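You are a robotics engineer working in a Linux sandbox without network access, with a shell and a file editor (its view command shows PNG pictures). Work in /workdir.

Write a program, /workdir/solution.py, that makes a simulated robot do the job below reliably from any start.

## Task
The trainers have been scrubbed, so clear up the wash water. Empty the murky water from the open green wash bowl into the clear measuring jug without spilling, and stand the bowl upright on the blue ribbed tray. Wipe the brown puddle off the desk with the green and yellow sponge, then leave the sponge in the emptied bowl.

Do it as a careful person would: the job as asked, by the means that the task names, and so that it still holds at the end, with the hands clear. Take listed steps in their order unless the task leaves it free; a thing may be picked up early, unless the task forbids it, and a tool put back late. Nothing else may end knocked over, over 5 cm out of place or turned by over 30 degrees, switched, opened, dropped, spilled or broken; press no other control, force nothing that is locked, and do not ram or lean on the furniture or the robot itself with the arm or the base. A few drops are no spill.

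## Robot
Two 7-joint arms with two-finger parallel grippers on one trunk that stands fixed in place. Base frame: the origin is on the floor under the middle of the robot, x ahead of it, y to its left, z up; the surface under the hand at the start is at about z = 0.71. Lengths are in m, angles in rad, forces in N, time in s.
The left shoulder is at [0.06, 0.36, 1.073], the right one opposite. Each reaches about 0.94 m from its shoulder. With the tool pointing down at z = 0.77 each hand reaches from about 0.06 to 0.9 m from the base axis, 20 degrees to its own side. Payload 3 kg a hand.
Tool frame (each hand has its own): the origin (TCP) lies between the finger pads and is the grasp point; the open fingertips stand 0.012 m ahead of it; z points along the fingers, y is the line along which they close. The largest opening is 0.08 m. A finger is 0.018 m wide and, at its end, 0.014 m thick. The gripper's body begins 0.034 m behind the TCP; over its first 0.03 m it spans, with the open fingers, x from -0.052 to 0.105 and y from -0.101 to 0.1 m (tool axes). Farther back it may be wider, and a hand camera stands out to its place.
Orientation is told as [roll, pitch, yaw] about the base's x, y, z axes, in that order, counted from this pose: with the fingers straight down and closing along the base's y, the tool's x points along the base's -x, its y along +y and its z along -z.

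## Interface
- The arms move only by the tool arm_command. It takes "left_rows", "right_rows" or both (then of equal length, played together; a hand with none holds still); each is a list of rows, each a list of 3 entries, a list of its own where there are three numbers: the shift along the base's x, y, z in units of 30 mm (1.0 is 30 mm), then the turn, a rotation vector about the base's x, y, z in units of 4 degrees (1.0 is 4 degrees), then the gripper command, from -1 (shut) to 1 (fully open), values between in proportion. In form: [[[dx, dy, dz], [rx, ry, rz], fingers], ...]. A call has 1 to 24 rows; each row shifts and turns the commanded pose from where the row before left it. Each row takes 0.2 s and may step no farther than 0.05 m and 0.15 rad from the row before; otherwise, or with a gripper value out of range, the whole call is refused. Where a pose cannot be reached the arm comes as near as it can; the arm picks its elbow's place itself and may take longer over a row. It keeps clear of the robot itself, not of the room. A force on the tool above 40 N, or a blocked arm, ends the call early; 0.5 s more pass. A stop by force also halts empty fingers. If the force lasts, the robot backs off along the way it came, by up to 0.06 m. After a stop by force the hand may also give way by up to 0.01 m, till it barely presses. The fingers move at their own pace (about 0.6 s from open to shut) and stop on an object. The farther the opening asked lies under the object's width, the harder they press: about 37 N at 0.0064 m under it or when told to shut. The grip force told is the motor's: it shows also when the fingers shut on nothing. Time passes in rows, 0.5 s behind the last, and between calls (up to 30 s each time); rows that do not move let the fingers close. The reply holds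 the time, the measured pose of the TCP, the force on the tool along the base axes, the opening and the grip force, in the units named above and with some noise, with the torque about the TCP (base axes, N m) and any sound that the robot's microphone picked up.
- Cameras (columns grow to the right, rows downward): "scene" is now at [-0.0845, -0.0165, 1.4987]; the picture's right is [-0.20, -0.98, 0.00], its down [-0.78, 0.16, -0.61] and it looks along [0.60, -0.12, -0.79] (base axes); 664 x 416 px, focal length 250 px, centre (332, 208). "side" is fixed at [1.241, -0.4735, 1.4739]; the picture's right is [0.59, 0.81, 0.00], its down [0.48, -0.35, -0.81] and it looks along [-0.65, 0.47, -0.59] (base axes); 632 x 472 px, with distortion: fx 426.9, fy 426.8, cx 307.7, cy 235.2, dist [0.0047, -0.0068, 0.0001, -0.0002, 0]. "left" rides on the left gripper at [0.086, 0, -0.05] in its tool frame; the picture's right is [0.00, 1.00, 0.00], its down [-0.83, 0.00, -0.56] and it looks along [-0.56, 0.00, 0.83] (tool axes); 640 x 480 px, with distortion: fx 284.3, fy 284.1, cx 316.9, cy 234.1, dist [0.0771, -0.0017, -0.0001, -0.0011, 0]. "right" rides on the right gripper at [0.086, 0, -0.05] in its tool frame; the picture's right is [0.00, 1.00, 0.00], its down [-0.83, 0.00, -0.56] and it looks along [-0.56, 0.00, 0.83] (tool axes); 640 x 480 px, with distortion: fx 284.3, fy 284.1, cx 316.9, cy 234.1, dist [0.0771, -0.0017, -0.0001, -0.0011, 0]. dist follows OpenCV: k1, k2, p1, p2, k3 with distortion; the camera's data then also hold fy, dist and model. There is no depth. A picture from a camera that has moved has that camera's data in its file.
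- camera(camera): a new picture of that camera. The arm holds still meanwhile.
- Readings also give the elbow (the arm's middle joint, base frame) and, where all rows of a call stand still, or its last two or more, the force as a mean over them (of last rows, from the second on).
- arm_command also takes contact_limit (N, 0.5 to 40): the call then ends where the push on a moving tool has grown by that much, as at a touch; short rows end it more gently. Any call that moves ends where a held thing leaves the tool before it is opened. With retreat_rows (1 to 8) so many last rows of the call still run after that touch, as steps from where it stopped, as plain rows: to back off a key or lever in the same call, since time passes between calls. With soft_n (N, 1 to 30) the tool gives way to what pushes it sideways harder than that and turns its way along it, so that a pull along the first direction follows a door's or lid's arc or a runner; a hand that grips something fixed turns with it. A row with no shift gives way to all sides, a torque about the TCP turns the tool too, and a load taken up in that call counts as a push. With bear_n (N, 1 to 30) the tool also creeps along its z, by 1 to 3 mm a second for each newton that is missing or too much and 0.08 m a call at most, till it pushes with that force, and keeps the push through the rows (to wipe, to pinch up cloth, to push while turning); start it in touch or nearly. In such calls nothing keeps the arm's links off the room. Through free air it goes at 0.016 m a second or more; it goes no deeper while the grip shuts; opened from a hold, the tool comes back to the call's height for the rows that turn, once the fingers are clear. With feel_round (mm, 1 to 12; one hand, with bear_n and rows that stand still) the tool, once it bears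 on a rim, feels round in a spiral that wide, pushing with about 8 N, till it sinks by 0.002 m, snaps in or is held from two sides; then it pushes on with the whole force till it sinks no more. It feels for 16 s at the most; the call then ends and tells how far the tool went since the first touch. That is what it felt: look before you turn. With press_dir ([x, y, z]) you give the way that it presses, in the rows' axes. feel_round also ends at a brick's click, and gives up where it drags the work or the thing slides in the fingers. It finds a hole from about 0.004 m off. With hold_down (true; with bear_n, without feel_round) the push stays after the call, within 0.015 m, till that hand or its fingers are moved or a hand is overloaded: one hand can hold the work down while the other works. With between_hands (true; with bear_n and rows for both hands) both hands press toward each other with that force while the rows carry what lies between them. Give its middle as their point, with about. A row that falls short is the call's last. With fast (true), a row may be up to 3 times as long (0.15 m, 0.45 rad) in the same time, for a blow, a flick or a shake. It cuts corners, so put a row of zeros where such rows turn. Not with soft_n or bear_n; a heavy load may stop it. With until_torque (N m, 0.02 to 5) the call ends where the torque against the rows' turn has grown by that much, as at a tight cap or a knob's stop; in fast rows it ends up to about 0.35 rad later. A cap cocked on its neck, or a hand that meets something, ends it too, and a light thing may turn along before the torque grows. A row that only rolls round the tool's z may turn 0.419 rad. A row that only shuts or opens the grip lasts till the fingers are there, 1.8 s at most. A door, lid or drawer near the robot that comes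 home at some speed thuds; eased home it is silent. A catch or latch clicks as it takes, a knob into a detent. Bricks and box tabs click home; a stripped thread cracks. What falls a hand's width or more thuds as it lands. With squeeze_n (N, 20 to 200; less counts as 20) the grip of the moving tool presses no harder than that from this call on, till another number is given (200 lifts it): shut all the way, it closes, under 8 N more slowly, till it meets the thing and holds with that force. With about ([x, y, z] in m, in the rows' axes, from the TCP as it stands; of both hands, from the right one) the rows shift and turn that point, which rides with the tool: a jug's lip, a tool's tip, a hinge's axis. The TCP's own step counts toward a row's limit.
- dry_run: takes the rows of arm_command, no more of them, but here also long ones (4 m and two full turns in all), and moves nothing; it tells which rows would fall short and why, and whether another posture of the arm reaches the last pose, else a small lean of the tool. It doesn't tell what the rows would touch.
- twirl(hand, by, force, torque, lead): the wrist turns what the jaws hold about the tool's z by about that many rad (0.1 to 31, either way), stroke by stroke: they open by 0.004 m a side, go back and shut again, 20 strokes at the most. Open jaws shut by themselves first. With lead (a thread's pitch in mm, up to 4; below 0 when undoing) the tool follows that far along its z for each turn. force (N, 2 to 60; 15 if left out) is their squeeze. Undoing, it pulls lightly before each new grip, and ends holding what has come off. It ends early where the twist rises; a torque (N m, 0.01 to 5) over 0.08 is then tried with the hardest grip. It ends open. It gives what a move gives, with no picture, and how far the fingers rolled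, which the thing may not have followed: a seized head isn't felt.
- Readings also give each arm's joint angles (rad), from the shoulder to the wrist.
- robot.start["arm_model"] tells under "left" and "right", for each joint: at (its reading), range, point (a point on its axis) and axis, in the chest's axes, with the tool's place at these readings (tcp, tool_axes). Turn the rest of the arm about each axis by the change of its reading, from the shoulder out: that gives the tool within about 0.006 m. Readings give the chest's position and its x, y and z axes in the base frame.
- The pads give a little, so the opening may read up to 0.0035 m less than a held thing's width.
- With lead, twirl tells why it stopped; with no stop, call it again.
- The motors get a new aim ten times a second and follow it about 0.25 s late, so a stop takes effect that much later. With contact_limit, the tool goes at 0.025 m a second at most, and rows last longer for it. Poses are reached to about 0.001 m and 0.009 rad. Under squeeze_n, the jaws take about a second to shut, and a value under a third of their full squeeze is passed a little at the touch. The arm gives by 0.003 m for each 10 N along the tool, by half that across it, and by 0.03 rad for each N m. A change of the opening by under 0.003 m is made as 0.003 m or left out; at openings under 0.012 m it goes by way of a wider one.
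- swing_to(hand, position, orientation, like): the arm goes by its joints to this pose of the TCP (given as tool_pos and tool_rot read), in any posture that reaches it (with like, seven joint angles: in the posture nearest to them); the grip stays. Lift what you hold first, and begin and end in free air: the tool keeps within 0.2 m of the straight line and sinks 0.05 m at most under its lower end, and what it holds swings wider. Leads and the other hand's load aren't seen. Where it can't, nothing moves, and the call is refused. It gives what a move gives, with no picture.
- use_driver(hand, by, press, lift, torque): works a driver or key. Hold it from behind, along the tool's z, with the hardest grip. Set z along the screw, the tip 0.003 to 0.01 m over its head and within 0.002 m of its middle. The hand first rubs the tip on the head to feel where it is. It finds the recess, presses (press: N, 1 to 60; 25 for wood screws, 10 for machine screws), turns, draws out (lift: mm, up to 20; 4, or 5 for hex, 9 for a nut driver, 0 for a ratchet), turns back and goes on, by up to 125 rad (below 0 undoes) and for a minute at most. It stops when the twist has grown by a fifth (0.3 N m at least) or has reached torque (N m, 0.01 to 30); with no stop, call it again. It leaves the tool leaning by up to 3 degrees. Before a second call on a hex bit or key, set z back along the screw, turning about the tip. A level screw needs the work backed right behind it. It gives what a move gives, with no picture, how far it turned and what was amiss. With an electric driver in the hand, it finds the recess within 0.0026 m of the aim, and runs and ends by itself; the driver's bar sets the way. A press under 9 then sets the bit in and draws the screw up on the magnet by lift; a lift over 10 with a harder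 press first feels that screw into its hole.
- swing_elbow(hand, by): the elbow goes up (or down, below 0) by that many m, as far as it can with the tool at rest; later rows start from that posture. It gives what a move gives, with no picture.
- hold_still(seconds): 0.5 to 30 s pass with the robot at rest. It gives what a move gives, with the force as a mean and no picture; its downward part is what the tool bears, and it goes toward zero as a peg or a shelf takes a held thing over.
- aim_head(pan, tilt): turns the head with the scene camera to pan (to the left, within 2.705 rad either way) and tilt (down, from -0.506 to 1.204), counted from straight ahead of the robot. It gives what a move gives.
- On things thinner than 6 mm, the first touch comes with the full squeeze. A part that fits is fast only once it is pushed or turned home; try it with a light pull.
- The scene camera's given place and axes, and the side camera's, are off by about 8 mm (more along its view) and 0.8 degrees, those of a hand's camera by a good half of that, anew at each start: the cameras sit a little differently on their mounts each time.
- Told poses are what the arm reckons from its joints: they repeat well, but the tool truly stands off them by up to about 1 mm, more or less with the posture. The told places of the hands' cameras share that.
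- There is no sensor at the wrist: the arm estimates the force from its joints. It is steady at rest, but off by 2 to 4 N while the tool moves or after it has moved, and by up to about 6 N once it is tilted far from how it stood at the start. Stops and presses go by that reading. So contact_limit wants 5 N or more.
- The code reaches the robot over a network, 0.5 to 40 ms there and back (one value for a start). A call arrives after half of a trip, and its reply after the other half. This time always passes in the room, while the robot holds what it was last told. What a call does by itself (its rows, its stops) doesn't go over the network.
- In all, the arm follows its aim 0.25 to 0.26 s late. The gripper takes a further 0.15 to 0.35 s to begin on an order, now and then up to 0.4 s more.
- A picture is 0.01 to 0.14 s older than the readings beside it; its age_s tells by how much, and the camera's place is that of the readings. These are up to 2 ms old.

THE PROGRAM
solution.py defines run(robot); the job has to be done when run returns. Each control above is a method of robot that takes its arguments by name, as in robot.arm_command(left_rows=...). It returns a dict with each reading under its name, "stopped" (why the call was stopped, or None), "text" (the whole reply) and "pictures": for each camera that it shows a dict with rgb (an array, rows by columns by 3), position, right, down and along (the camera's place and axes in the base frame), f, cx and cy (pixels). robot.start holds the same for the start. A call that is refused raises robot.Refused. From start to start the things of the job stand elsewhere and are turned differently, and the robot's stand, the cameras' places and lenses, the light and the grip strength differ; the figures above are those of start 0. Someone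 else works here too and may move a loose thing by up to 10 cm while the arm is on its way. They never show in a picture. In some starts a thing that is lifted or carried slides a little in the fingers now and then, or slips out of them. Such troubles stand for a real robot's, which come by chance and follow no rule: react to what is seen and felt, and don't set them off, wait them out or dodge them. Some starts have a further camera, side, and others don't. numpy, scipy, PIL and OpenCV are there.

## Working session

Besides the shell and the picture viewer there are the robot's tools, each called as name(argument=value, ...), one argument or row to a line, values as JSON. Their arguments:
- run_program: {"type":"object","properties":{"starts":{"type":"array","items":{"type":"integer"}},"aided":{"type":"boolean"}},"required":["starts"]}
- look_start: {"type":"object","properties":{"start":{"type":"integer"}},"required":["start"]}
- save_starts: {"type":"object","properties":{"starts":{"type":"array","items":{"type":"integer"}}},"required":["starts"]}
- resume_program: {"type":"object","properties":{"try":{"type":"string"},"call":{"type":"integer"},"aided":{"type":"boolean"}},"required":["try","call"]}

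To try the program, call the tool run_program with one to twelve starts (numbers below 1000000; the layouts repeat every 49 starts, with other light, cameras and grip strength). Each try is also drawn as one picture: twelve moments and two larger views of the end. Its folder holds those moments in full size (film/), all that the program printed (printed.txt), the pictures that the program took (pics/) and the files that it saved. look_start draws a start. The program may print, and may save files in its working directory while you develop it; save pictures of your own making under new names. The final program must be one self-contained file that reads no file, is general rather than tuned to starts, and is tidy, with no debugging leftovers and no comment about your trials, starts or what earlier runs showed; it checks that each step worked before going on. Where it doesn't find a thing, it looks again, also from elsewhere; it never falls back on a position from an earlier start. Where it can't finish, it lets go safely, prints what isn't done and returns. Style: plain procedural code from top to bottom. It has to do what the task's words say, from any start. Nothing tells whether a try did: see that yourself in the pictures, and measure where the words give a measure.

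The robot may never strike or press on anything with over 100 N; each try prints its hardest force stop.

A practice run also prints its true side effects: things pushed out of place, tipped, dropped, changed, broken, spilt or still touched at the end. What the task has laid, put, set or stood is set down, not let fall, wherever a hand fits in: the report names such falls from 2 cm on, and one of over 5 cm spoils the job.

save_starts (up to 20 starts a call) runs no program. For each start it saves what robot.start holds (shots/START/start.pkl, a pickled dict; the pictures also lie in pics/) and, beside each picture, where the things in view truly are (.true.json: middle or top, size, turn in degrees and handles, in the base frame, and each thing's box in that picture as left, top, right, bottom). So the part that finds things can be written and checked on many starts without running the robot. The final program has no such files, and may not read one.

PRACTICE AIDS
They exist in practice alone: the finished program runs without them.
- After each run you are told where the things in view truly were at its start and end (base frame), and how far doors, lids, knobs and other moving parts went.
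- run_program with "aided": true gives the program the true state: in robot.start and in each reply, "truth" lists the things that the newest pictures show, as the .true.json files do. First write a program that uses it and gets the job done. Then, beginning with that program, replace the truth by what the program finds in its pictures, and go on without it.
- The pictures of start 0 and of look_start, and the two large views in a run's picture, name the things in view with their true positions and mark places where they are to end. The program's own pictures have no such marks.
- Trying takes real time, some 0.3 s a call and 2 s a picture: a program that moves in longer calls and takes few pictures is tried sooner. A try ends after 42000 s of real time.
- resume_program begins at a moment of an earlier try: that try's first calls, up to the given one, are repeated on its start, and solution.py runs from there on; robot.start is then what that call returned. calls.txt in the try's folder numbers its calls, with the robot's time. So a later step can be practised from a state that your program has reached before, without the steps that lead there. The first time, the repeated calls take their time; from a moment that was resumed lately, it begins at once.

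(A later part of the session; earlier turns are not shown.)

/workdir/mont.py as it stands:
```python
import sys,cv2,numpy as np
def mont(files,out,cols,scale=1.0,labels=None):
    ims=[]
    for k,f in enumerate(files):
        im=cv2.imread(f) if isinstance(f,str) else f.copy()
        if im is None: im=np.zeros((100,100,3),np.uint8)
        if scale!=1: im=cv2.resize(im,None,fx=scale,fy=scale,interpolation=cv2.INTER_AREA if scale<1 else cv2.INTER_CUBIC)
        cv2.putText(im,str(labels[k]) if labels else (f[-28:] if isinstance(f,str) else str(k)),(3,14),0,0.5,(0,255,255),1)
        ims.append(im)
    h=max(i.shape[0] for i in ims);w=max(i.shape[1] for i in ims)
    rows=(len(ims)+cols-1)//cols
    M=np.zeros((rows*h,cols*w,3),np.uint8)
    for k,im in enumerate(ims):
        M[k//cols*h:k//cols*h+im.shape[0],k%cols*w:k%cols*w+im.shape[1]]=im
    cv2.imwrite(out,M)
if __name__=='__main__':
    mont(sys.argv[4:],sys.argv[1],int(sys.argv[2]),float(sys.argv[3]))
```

View /workdir/v/a.png

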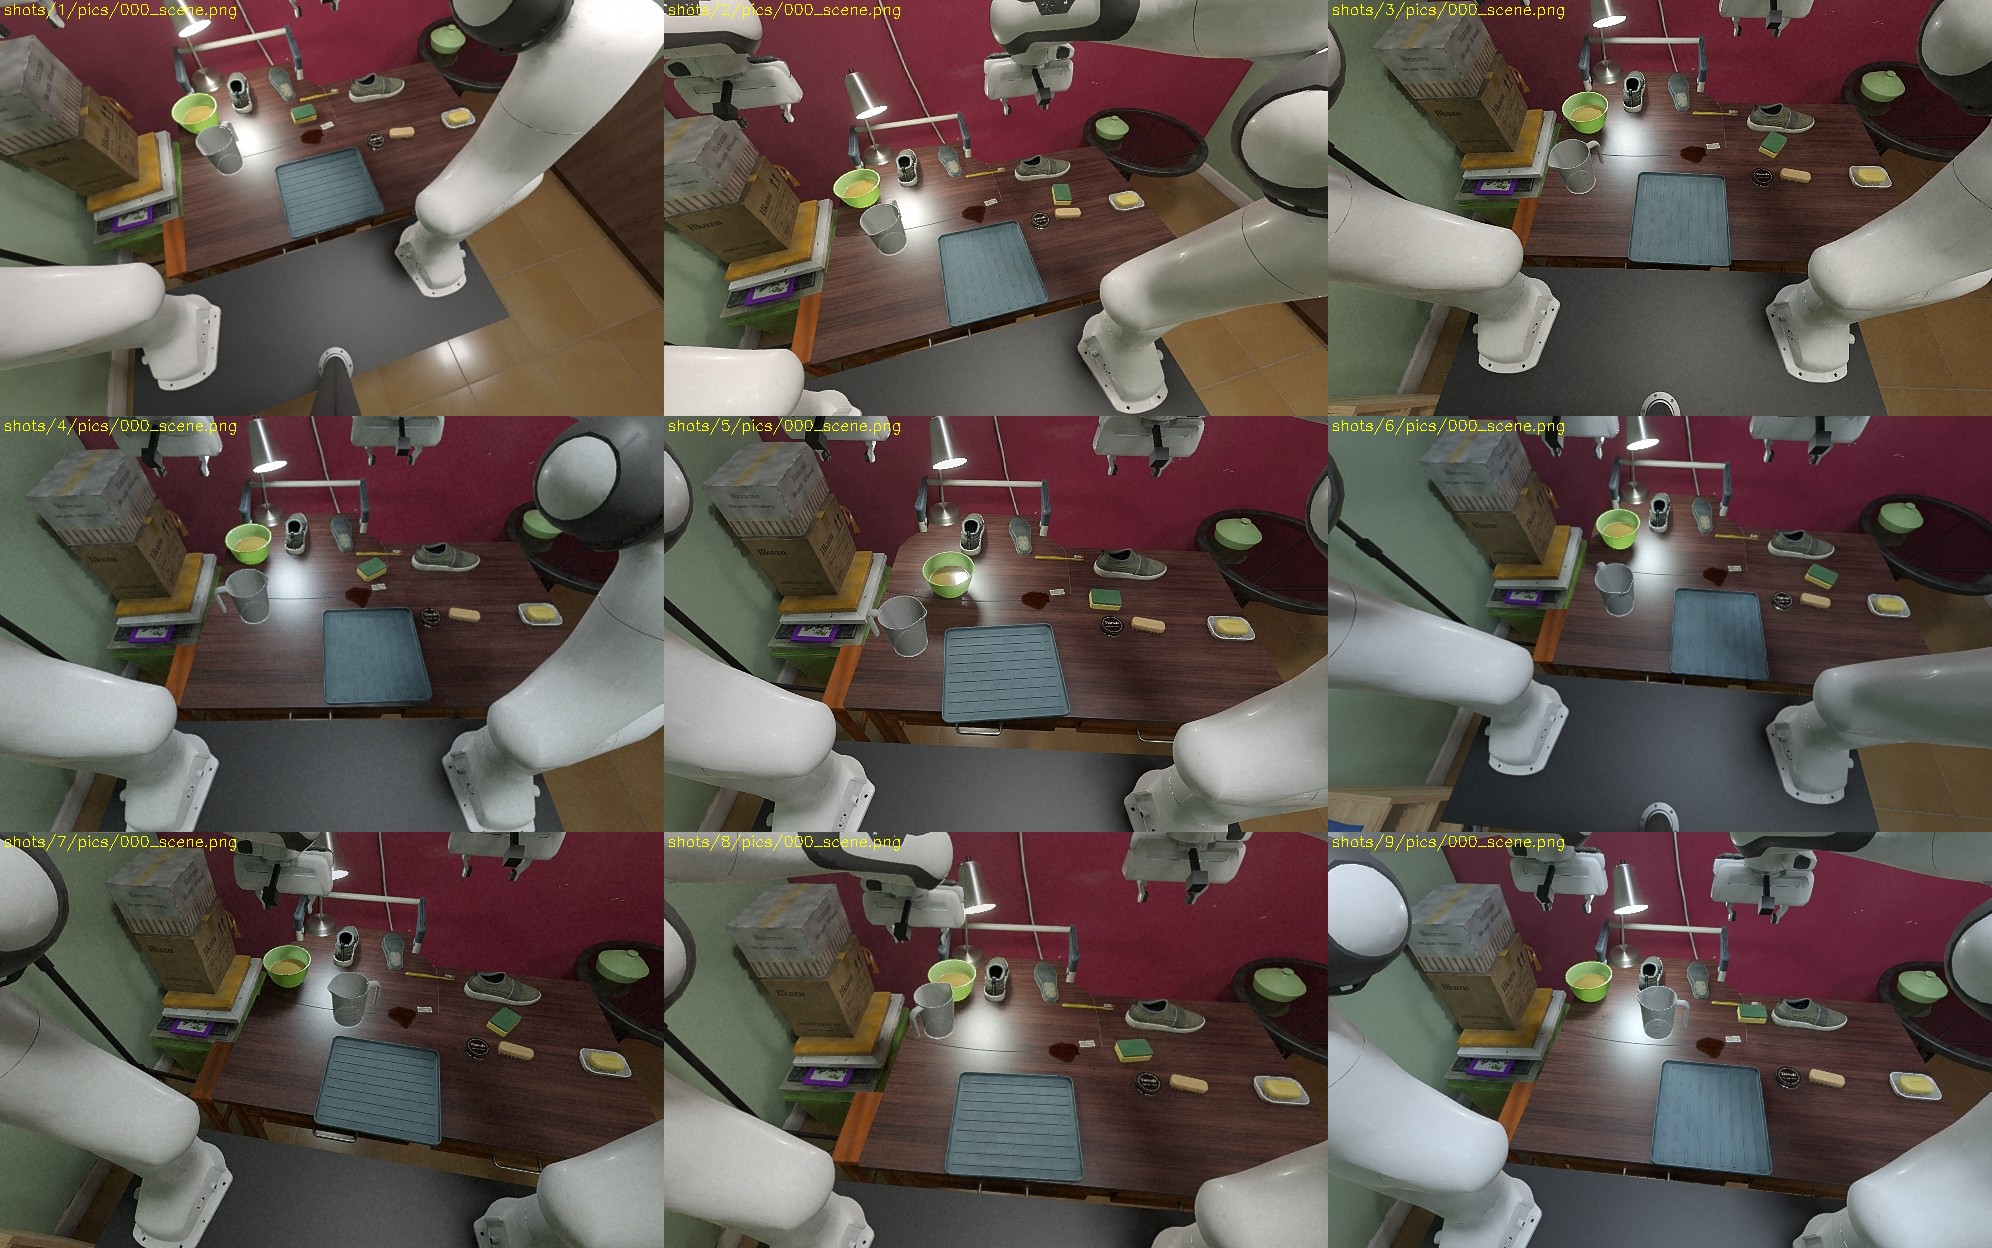

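View /workdir/v/b.png

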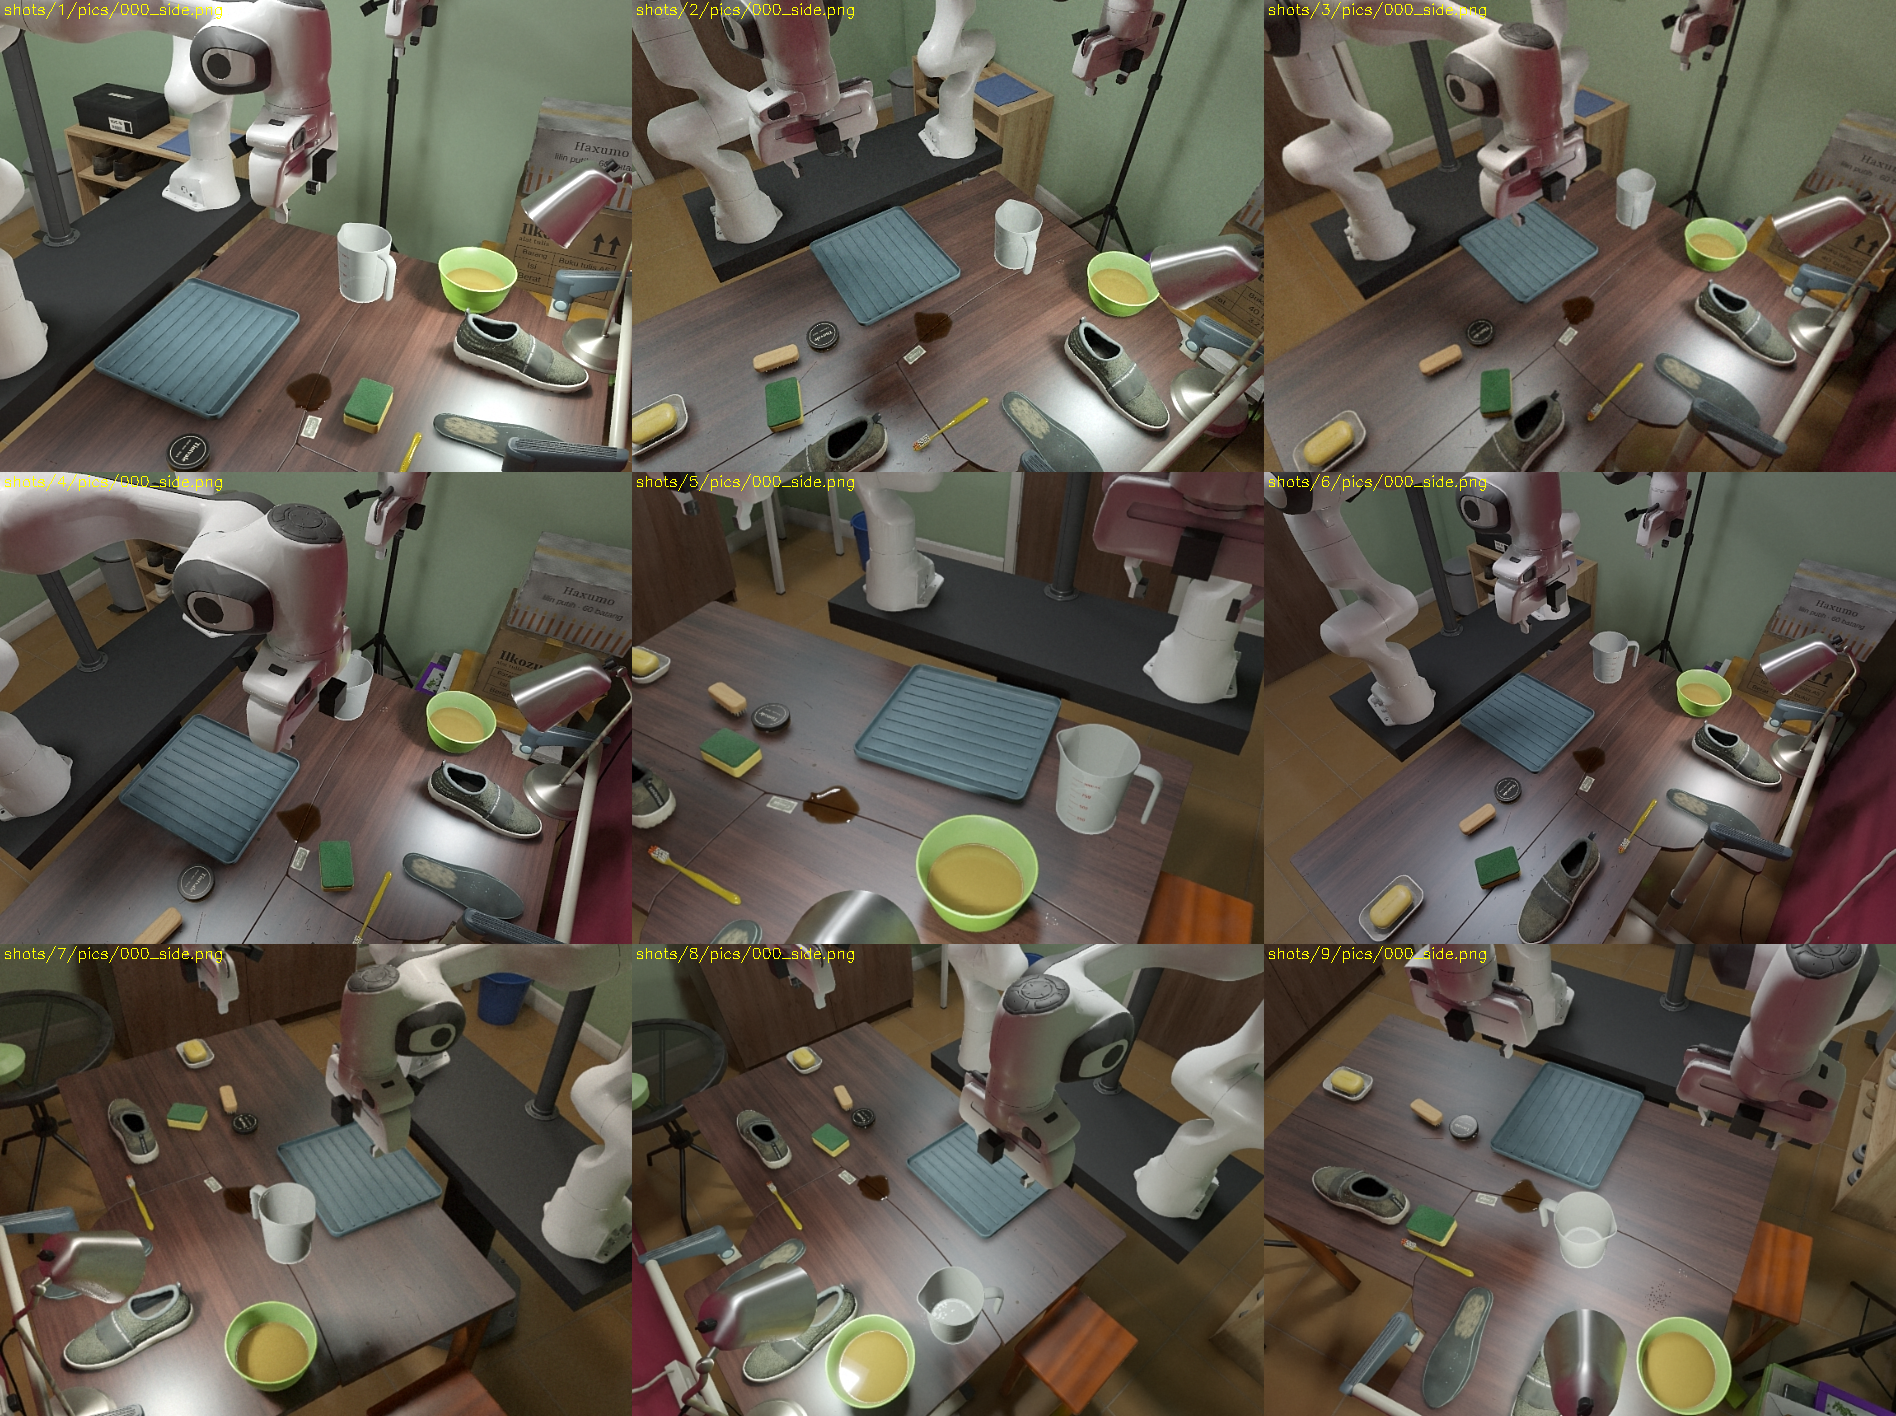

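```bash
cd /workdir; cat > z.py <<'E'
import cv2,json
from mont import mont
ims=[];L=[]
for i,cam in [(1,'side'),(5,'side'),(9,'side'),(1,'left'),(5,'left'),(8,'left')]:
    im=cv2.imread(f'shots/{i}/pics/000_{cam}.png')
    for t in json.load(open(f'shots/{i}/pics/000_{cam}.true.json'))['things']:
        if t['name'] in('wash bowl','measuring jug') and 'box' in t:
            l,tp,r,b=t['box'];c=((l+r)//2,(tp+b)//2);h=max(r-l,b-tp)//2+10
            p=cv2.getRectSubPix(im,(2*h,2*h),c);ims.append(cv2.resize(p,(360,360),interpolation=cv2.INTER_CUBIC));L.append(f'{i} {cam}')
mont(ims,'v/a.png',4,1,L)
E
python3 z.py; python3 mont.py v/b.png 4 0.7 shots/{1,2,3,7,8,9,16,20,25,26,27,36}/pics/000_left.png
```

```text
(no output)
```

View /workdir/v/a.png

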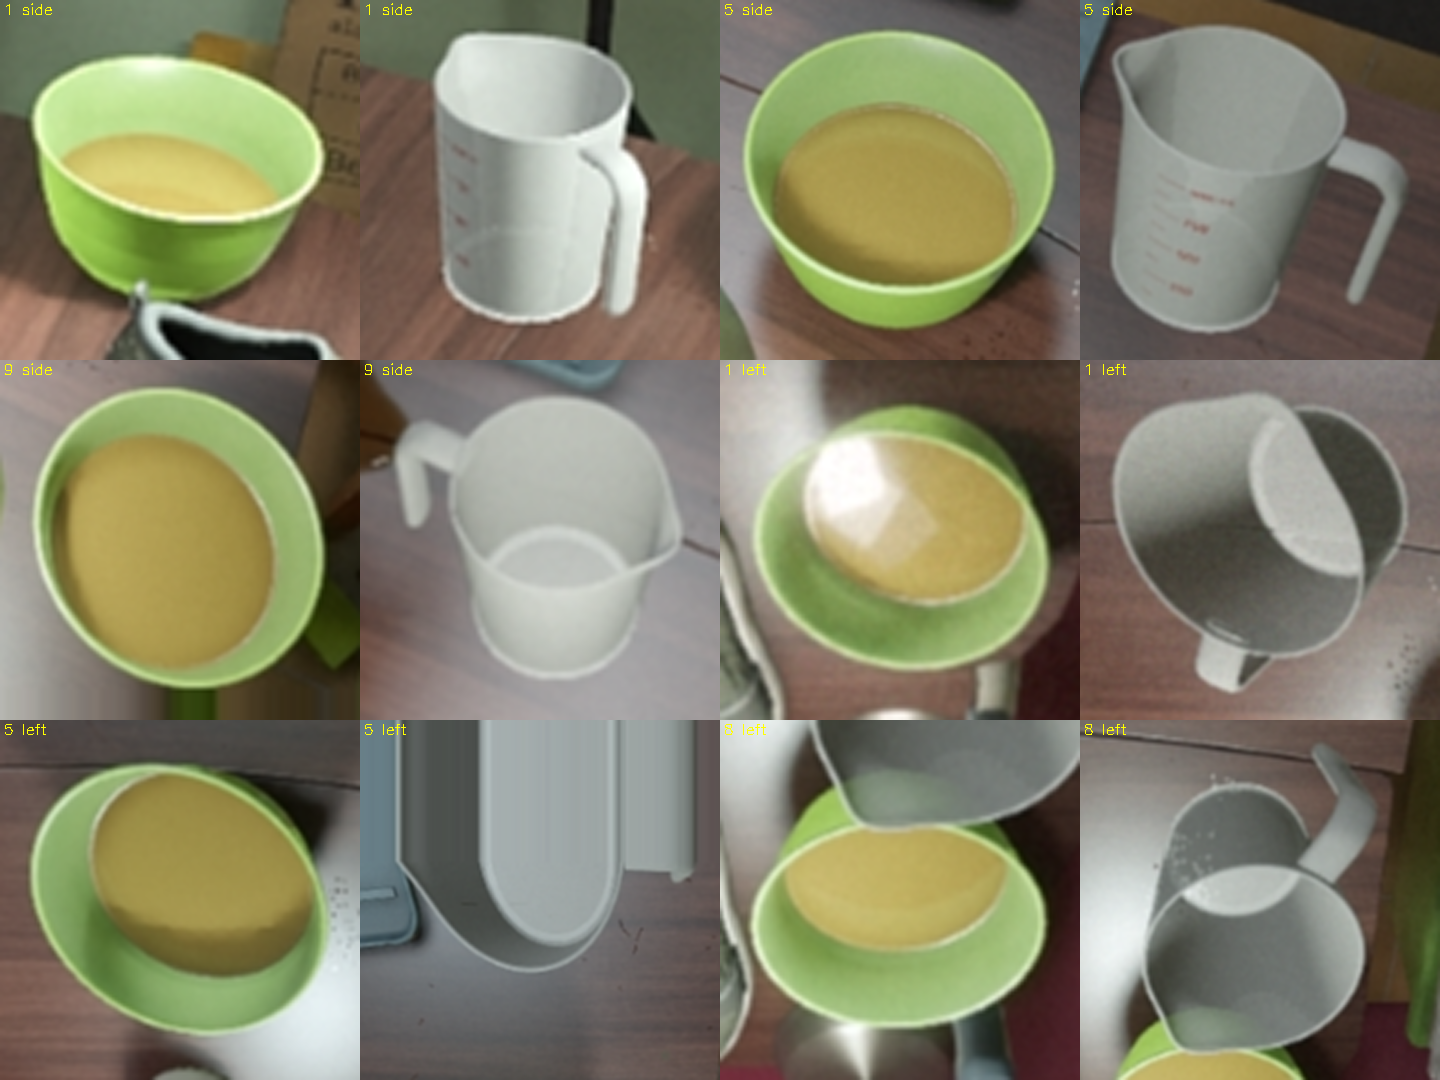

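View /workdir/v/b.png

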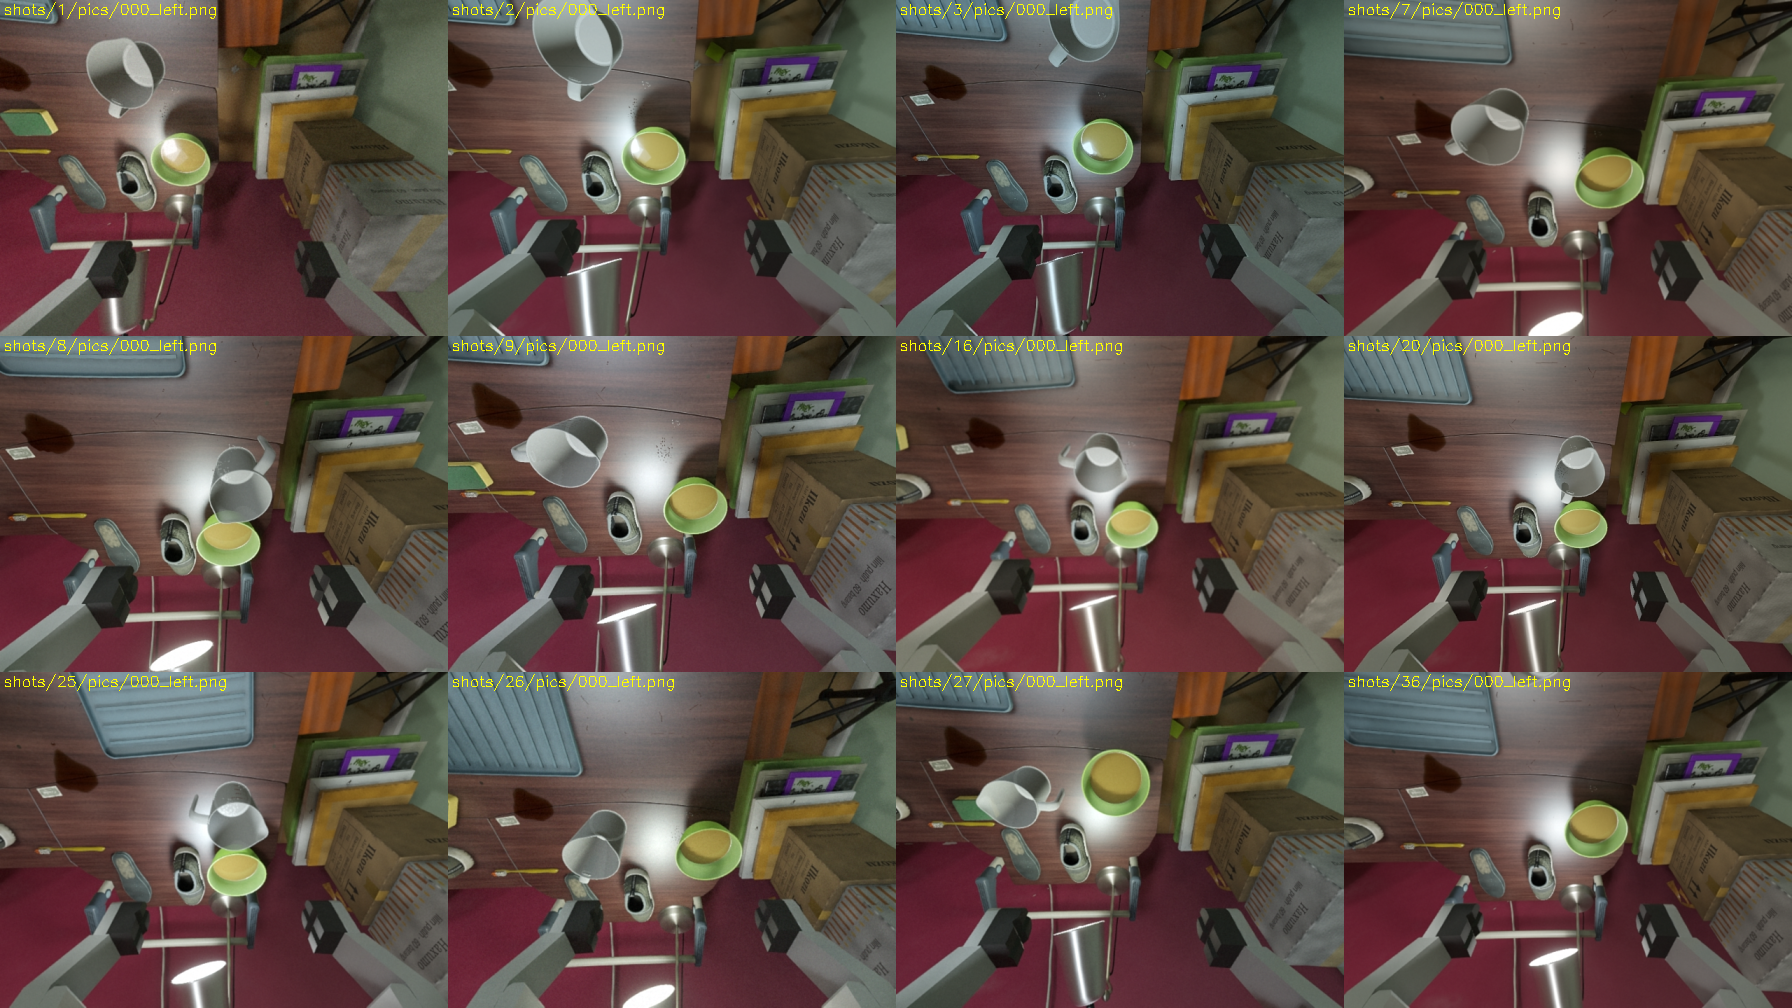

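```bash
cd /workdir; cat > explib.py <<'E'
import numpy as np, json, time
from scipy.spatial.transform import Rotation as Rot
R0=np.diag([-1.,1,-1])
S={}
def pose(h):
    r=S['r']; return np.array(r[h+'_tool_pos']), Rot.from_euler('xyz',r[h+'_tool_rot']).as_matrix()@R0
def rz(d): return Rot.from_euler('z',d,degrees=True).as_matrix()
def ry(d): return Rot.from_euler('y',d,degrees=True).as_matrix()
def rx(d): return Rot.from_euler('x',d,degrees=True).as_matrix()
def show(h,tag=''):
    r=S['r']; print(tag,'t',r['time'],r[h+'_tool_pos'],np.round(np.degrees(r[h+'_tool_rot']),1).tolist(),'F',r[h+'_wrist_force'],'T',r[h+'_torque'],'w',r[h+'_grip_width'],r[h+'_grasp_force'],'q',r[h+'_joint angles'],'stop',r['stopped'],list(r.get('pictures',{})))
def move(robot,h,p,R,g,v=0.035,w=0.12,**kw):
    p0,Ra=pose(h); d=np.array(p)-p0; rv=Rot.from_matrix(R@Ra.T).as_rotvec()
    n=max(1,int(np.ceil(1.57*max(np.linalg.norm(d)/v,np.linalg.norm(rv)/w))))
    s=np.diff(0.5-0.5*np.cos(np.linspace(0,np.pi,n+1)))
    rows=[[(d*k/0.03).tolist(),(np.degrees(rv*k)/4).tolist(),g] for k in s]
    for i in range(0,n,24):
        S['r']=robot.arm_command(**{h+'_rows':rows[i:i+24]},**kw)
        if S['r']['stopped']: break
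    show(h,'move')
    return S['r']
def truth(r=None):
    return {t['name']:t for t in (r or S['r']).get('truth',[])}
E
cat > body.py <<'E'
def run(robot):
    S['r']=robot.start
    print(type(robot.start['truth']), str(robot.start['truth'])[:1500])
    print([a for a in dir(robot) if not a.startswith('_')])
    T=truth()
    b=np.array(T['wash bowl']['centre']); j=np.array(T['measuring jug']['centre'])
    r=move(robot,'left',[b[0]-0.09,b[1],0.95],R0,1)
    print(r['text'])
    r=robot.camera(camera='left'); print(r['text']); print(r.keys())
    move(robot,'left',[b[0]-0.12,b[1],0.93],ry(30)@R0,1); robot.camera(camera='left')
    move(robot,'left',[b[0]-0.14,b[1],0.90],ry(-10)@R0,1); robot.camera(camera='left')
    move(robot,'left',[b[0]-0.14,b[1]+0.02,0.87],ry(-25)@R0,1); robot.camera(camera='left')
    move(robot,'left',[b[0]-0.14,b[1],1.0],R0,1)
    move(robot,'left',[j[0],j[1],1.0],ry(30)@R0,1); robot.camera(camera='left')
    move(robot,'left',[j[0],j[1],1.0],R0,1); robot.camera(camera='left')
    move(robot,'right',[0.68,-0.375,0.87],R0,1); robot.camera(camera='right')
    move(robot,'right',[0.62,-0.10,0.87],R0,1); robot.camera(camera='right')
    r=robot.dry_run(right_rows=[[[10,0,0],[0,0,0],1],[[-5,0,0],[0,0,10],1]]); print(r)
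    r=robot.dry_run(right_rows=[[[1,0,0],[0,0,0],1],[[-5,0,0],[0,0,10],1]]); print(r)
    r=robot.aim_head(pan=0.1,tilt=0.9); print(r['text'],list(r.get('pictures',{})))
E
cat explib.py body.py > solution.py
```

```text
(no output)
```

run_program(
  starts=[0],
  aided=true,
)

```text
start 0: the program ran to its end; ended at 25 s after 20 calls; force stops 0; side effects: sponge was laid on the spill, not wiped over it; picture: runs/003_start0/film.png
truly, at the start (base frame, m): wash bowl middle [0.808, 0.349, 0.755], turned 83.0 degrees; measuring jug middle [0.422, 0.181, 0.782], turned -153.0 degrees; drying tray top [0.42, -0.1, 0.717], turned -90.0 degrees; sponge middle [0.707, -0.375, 0.726]
truly, at the end (base frame, m): wash bowl middle [0.808, 0.349, 0.755], turned 83.0 degrees; measuring jug middle [0.422, 0.181, 0.782], turned -153.0 degrees; drying tray top [0.42, -0.1, 0.717], turned -90.0 degrees; sponge middle [0.707, -0.375, 0.726]; sticker middle [0.712, -0.18, 0.71], turned -80.0 degrees; drying tray middle [0.42, -0.1, 0.719], turned -90.0 degrees; black tin lid middle [0.558, -0.335, 0.727], turned -90.0 degrees; black polish tin middle [0.558, -0.335, 0.719], turned -90.0 degrees; yellow toothbrush middle [0.89, -0.199, 0.718], turned -90.0 degrees; left desk drawer middle [0.411, 0.06, 0.615], slid to 0.0 (shut 0.0, open 0.26); nail brush middle [0.56, -0.445, 0.727], turned -102.0 degrees; left insole middle [0.965, -0.059, 0.712], turned 8.0 degrees; right insole middle [0.969, -0.068, 0.716], turned 6.0 degrees; right trainer middle [0.83, -0.45, 0.758], turned -90.0 degrees
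truly, parts that move: lamp head turns from 0 (shut) to 30 (open) degrees: 0.1 at the start, 0.1 to 0.1 on the way, 0.1 at the end; lamp switch turns from 0 (shut) to 60 (open) degrees: 60 at the start, 60 to 60 on the way, 60 at the end; left desk drawer slides from 0 (shut) to 260 (open) mm: 0 at the start, 0 to 0 on the way, 0 at the end; right desk drawer slides from 0 (shut) to 260 (open) mm: 0 at the start, 0 to 0 on the way, 0 at the end
0.145, 0.79]]}, {'name': 'drying tray', 'top': [0.42, -0.1, 0.717], 'size': [0.27, 0.3], 'yaw': -90.0}, {'name': 'sponge', 'centre': [0.707, -0.375, 0.726], 'corners': [[0.755, -0.4, 0.713], [0.711, -0.321, 0.713], [0.659, -0.35, 0.727], [0.703, -0.429, 0.739]], 'top_z': 0.742}, {'name': 'sticker', 'centre': [0.712, -0.18, 0.71], 'size': [0.048, 0.025, 0.0], 'yaw': -80.0, 'tilt': 0, 'foot_top_z': [0.71, 0.71]}, {'name': 'drying tray', 'centre': [0.42, -0.1, 0.719], 'size': [0.3, 0.33, 0.018], 'yaw': -90.0, 'tilt': 0, 'foot_top_z': [0.71, 0.728]}, {'name': 'black tin lid', 'centre': [0.558, -0.335, 0.727], 'size': [0.076, 0.074, 0.011], 'yaw': -90.0, 'tilt': 0, 'foot_top_z': [0.721, 0.732]}, {'name': 'black polish tin', 'centre': [0.558, -0.335, 0.719], 'size': [0.072, 0.072, 0.019], 'yaw': -90.0, 'tilt': 0, 'foot_top_z': [0.71, 0.729]}, {'name': 'yellow toothbrush', 'centre': [0.89, -0.199, 0.718], 'size': [0.183, 0.013, 0.015], 'yaw': -90.0, 'tilt': 0, 'foot_top_z': [0.71, 0.725]}, {'name': 'left desk drawer', 'centre': [0.411, 0.06, 0.615], 'handles': [[0.236, 0.06, 0.63]], 'moves': 'slides', 'axis': [-1.0, 0.0, 0.0], 'now': 0.0, 'shut_open': [0.0, 0.26]}, {'name': 'nail brush', 'centre': [0.56, -0.445, 0.727], 'size': [0.095, 0.036, 0.034], 'yaw': -102.0, 'tilt': 0, 'foot_top_z': [0.71, 0.744]}, {'name': 'left insole', 'centre':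 [0.965, -0.059, 0.712], 'size': [0.125, 0.066, 0.004], 'yaw': 8.0, 'tilt': 0, 'foot_top_z': [0.71, 0.714]}, {'name': 'right insole', 'centre': [0.969, -0.068, 0.716], 'size': [0.125, 0.066, 0.004], 'yaw': 6.0, 'tilt': 0, 'foot_top_z': [0.714, 0.718]}, {'name': 'right trainer', 'centre': [0.83, -0.45, 0.758], 'size': [0.258, 0.095, 0.095], 'yaw': -90.0, 'tilt': 0, 'foot_top_z': [0.71, 0.805]}], 'pictures': {}}
time: 24.9
left_tool_pos: [0.4222, 0.1811, 0.9997]
left_tool_rot: [-0.003, 0.005, 0.0]
left_wrist_force: [1.0, 0.3, 0.5]
left_torque: [-0.08, 0.12, 0.08]
left_grip_width: 0.08
left_grasp_force: 0.0
left_joint angles: [0.188, -0.349, 0.271, 2.628, 0.129, 0.857, 0.36]
left_elbow: [0.0231, 0.3449, 1.3969]
right_tool_pos: [0.6195, -0.1, 0.87]
right_tool_rot: [0.0, 0.0, 0.0]
right_wrist_force: [1.0, 0.3, 1.4]
right_torque: [-0.06, 0.15, 0.05]
right_grip_width: 0.08
right_grasp_force: 0.1
right_joint angles: [0.337, 0.476, 0.101, 1.963, -0.072, 0.705, 0.482]
right_elbow: [0.263, -0.2798, 1.3159]
chest position: [-0.0, 0.0001, 1.073]
chest axes: [[1.0, 0.0, 0.0], [0.0, 1.0, 0.0], [0.0, 0.0, 1.0]]
head pan, tilt: [0.101, 0.901] []
```

```bash
cd /workdir; ls runs/003_start0 runs/003_start0/pics; cut -c1-420 runs/003_start0/printed.txt | grep -v '^left_\|^right_\|^chest\|^head' | head -50; cat runs/003_start0/calls.txt | cut -c1-200; python3 mont.py v/a.png 3 1 runs/003_start0/pics/0*[0-9]_*.png
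```

```text
runs/003_start0:
calls.txt
film
film.png
pics
printed.txt
solution.py

runs/003_start0/pics:
000_left.json
000_left.png
000_right.json
000_right.png
000_scene.json
000_scene.png
000_side.json
000_side.png
002_left.json
002_left.png
005_left.json
005_left.png
007_left.json
007_left.png
009_left.json
009_left.png
013_left.json
013_left.png
016_left.json
016_left.png
018_right.json
018_right.png
021_right.json
021_right.png
<class 'list'> [{'name': 'wash bowl', 'centre': [0.808, 0.349, 0.755], 'size': [0.165, 0.165, 0.089], 'yaw': 83.0, 'tilt': 0, 'foot_top_z': [0.71, 0.799]}, {'name': 'measuring jug', 'centre': [0.422, 0.181, 0.782], 'size': [0.173, 0.12, 0.145], 'yaw': -153.0, 'tilt': 0, 'foot_top_z': [0.71, 0.855], 'handles': [[0.35, 0.145, 0.79]]}, {'name': 'drying tray', 'top': [0.42, -0.1, 0.717], 'size': [0.27, 0.3], 'yaw': -90.0
['Refused', 'start']
move t 3.4 [0.7182, 0.3489, 0.9498] [0.0, 0.0, 0.0] F [-0.5, 0.3, -0.9] T [-0.27, 0.03, 0.24] w 0.08 0.1 q [-0.014, 0.456, 0.035, 1.756, -0.019, 0.93, 0.028] stop None []
time: 3.4
left joints allow a turn about the tool's z of: [4.189, -2.618]
taken
dict_keys(['stopped', 'text', 'taken', 'truth', 'pictures'])
move t 5.3 [0.688, 0.3485, 0.9304] [-0.1, 30.1, -0.1] F [1.1, -0.1, -0.8] T [0.05, 0.24, 0.12] w 0.08 0.0 q [-0.009, 0.745, 0.033, 1.283, -0.01, 1.639, 0.024] stop None []
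move t 7.8 [0.6679, 0.3501, 0.9001] [0.0, -10.3, 0.1] F [0.4, 1.1, -0.6] T [-0.26, 0.18, 0.22] w 0.08 0.0 q [-0.012, 0.347, 0.028, 2.138, -0.028, 0.476, 0.038] stop None []
move t 9.1 [0.6684, 0.3684, 0.8705] [-0.1, -24.6, 0.1] F [0.3, -0.5, -0.9] T [-0.16, 0.05, 0.13] w 0.08 0.1 q [-0.052, 0.403, 0.033, 2.285, -0.028, 0.023, 0.003] stop None []
move t 11.0 [0.6674, 0.3488, 0.9998] [0.2, -0.4, 0.0] F [0.7, 0.6, -0.1] T [-0.14, 0.13, 0.11] w 0.08 0.0 q [-0.019, 0.244, 0.04, 1.939, -0.017, 0.951, 0.031] stop None []
move t 14.3 [0.4223, 0.181, 0.9999] [0.2, 30.1, 0.0] F [0.4, 1.2, 0.4] T [0.03, 0.17, 0.17] w 0.08 0.0 q [0.162, -0.044, 0.209, 2.276, 0.19, 1.408, 0.29] stop None []
move t 16.3 [0.4221, 0.181, 0.9998] [-0.2, 0.2, 0.0] F [0.9, -0.4, -0.5] T [-0.08, 0.12, 0.07] w 0.08 0.1 q [0.188, -0.349, 0.271, 2.628, 0.129, 0.857, 0.36] stop None []
move t 20.6 [0.6805, -0.3752, 0.8704] [0.0, 0.0, 0.0] F [-0.8, 0.3, 0.9] T [-0.27, -0.04, 0.04] w 0.08 0.0 q [-0.038, 0.482, 0.014, 1.95, -0.009, 0.71, -0.017] stop None []
move t 23.7 [0.6194, -0.0998, 0.8698] [0.0, 0.0, 0.0] F [1.1, 0.1, 1.5] T [-0.06, 0.16, 0.04] w 0.08 0.0 q [0.339, 0.476, 0.101, 1.963, -0.072, 0.705, 0.483] stop None []
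{'stopped': None, 'text': 'right hand would fall short: row 1, 2 (row 1: the arm is stretched; short by 0.096 m and 0.0 rad; another posture of the arm reaches the last pose)', 'right hand would fall short': 'row 1, 2 (row 1: the arm is stretched; short by 0.096 m and 0.0 rad; another posture of the arm reaches the last pose)', 'truth': [{'name': 'wash bowl', 'centre': [0.808, 0.349, 0.755], 'size': [0.165, 0.165, 0.
{'stopped': None, 'text': 'every row is in reach', 'every row is in reach': '', 'truth': [{'name': 'wash bowl', 'centre': [0.808, 0.349, 0.755], 'size': [0.165, 0.165, 0.089], 'yaw': 83.0, 'tilt': 0, 'foot_top_z': [0.71, 0.799]}, {'name': 'measuring jug', 'centre': [0.422, 0.181, 0.782], 'size': [0.173, 0.12, 0.145], 'yaw': -153.0, 'tilt': 0, 'foot_top_z': [0.71, 0.855], 'handles': [[0.35, 0.145, 0.79]]}, {'name': 'd
time: 24.9
1 3.4 s arm_command
2 3.4 s camera
3 5.3 s arm_command
4 5.3 s camera
5 7.8 s arm_command
6 7.8 s camera
7 9.1 s arm_command
8 9.2 s camera
9 11.0 s arm_command
10 14.3 s arm_command
11 14.3 s camera
12 16.3 s arm_command
13 16.3 s camera
14 20.6 s arm_command
15 20.6 s camera
16 23.7 s arm_command
17 23.7 s camera
18 23.7 s dry_run
19 23.7 s dry_run
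20 24.9 s aim_head
```

```bash
cd /workdir; P=runs/003_start0/pics; python3 mont.py v/a.png 3 1 $P/002_left.png $P/005_left.png $P/007_left.png $P/009_left.png $P/013_left.png $P/016_left.png $P/018_right.png $P/021_right.png
```

```text
(no output)
```

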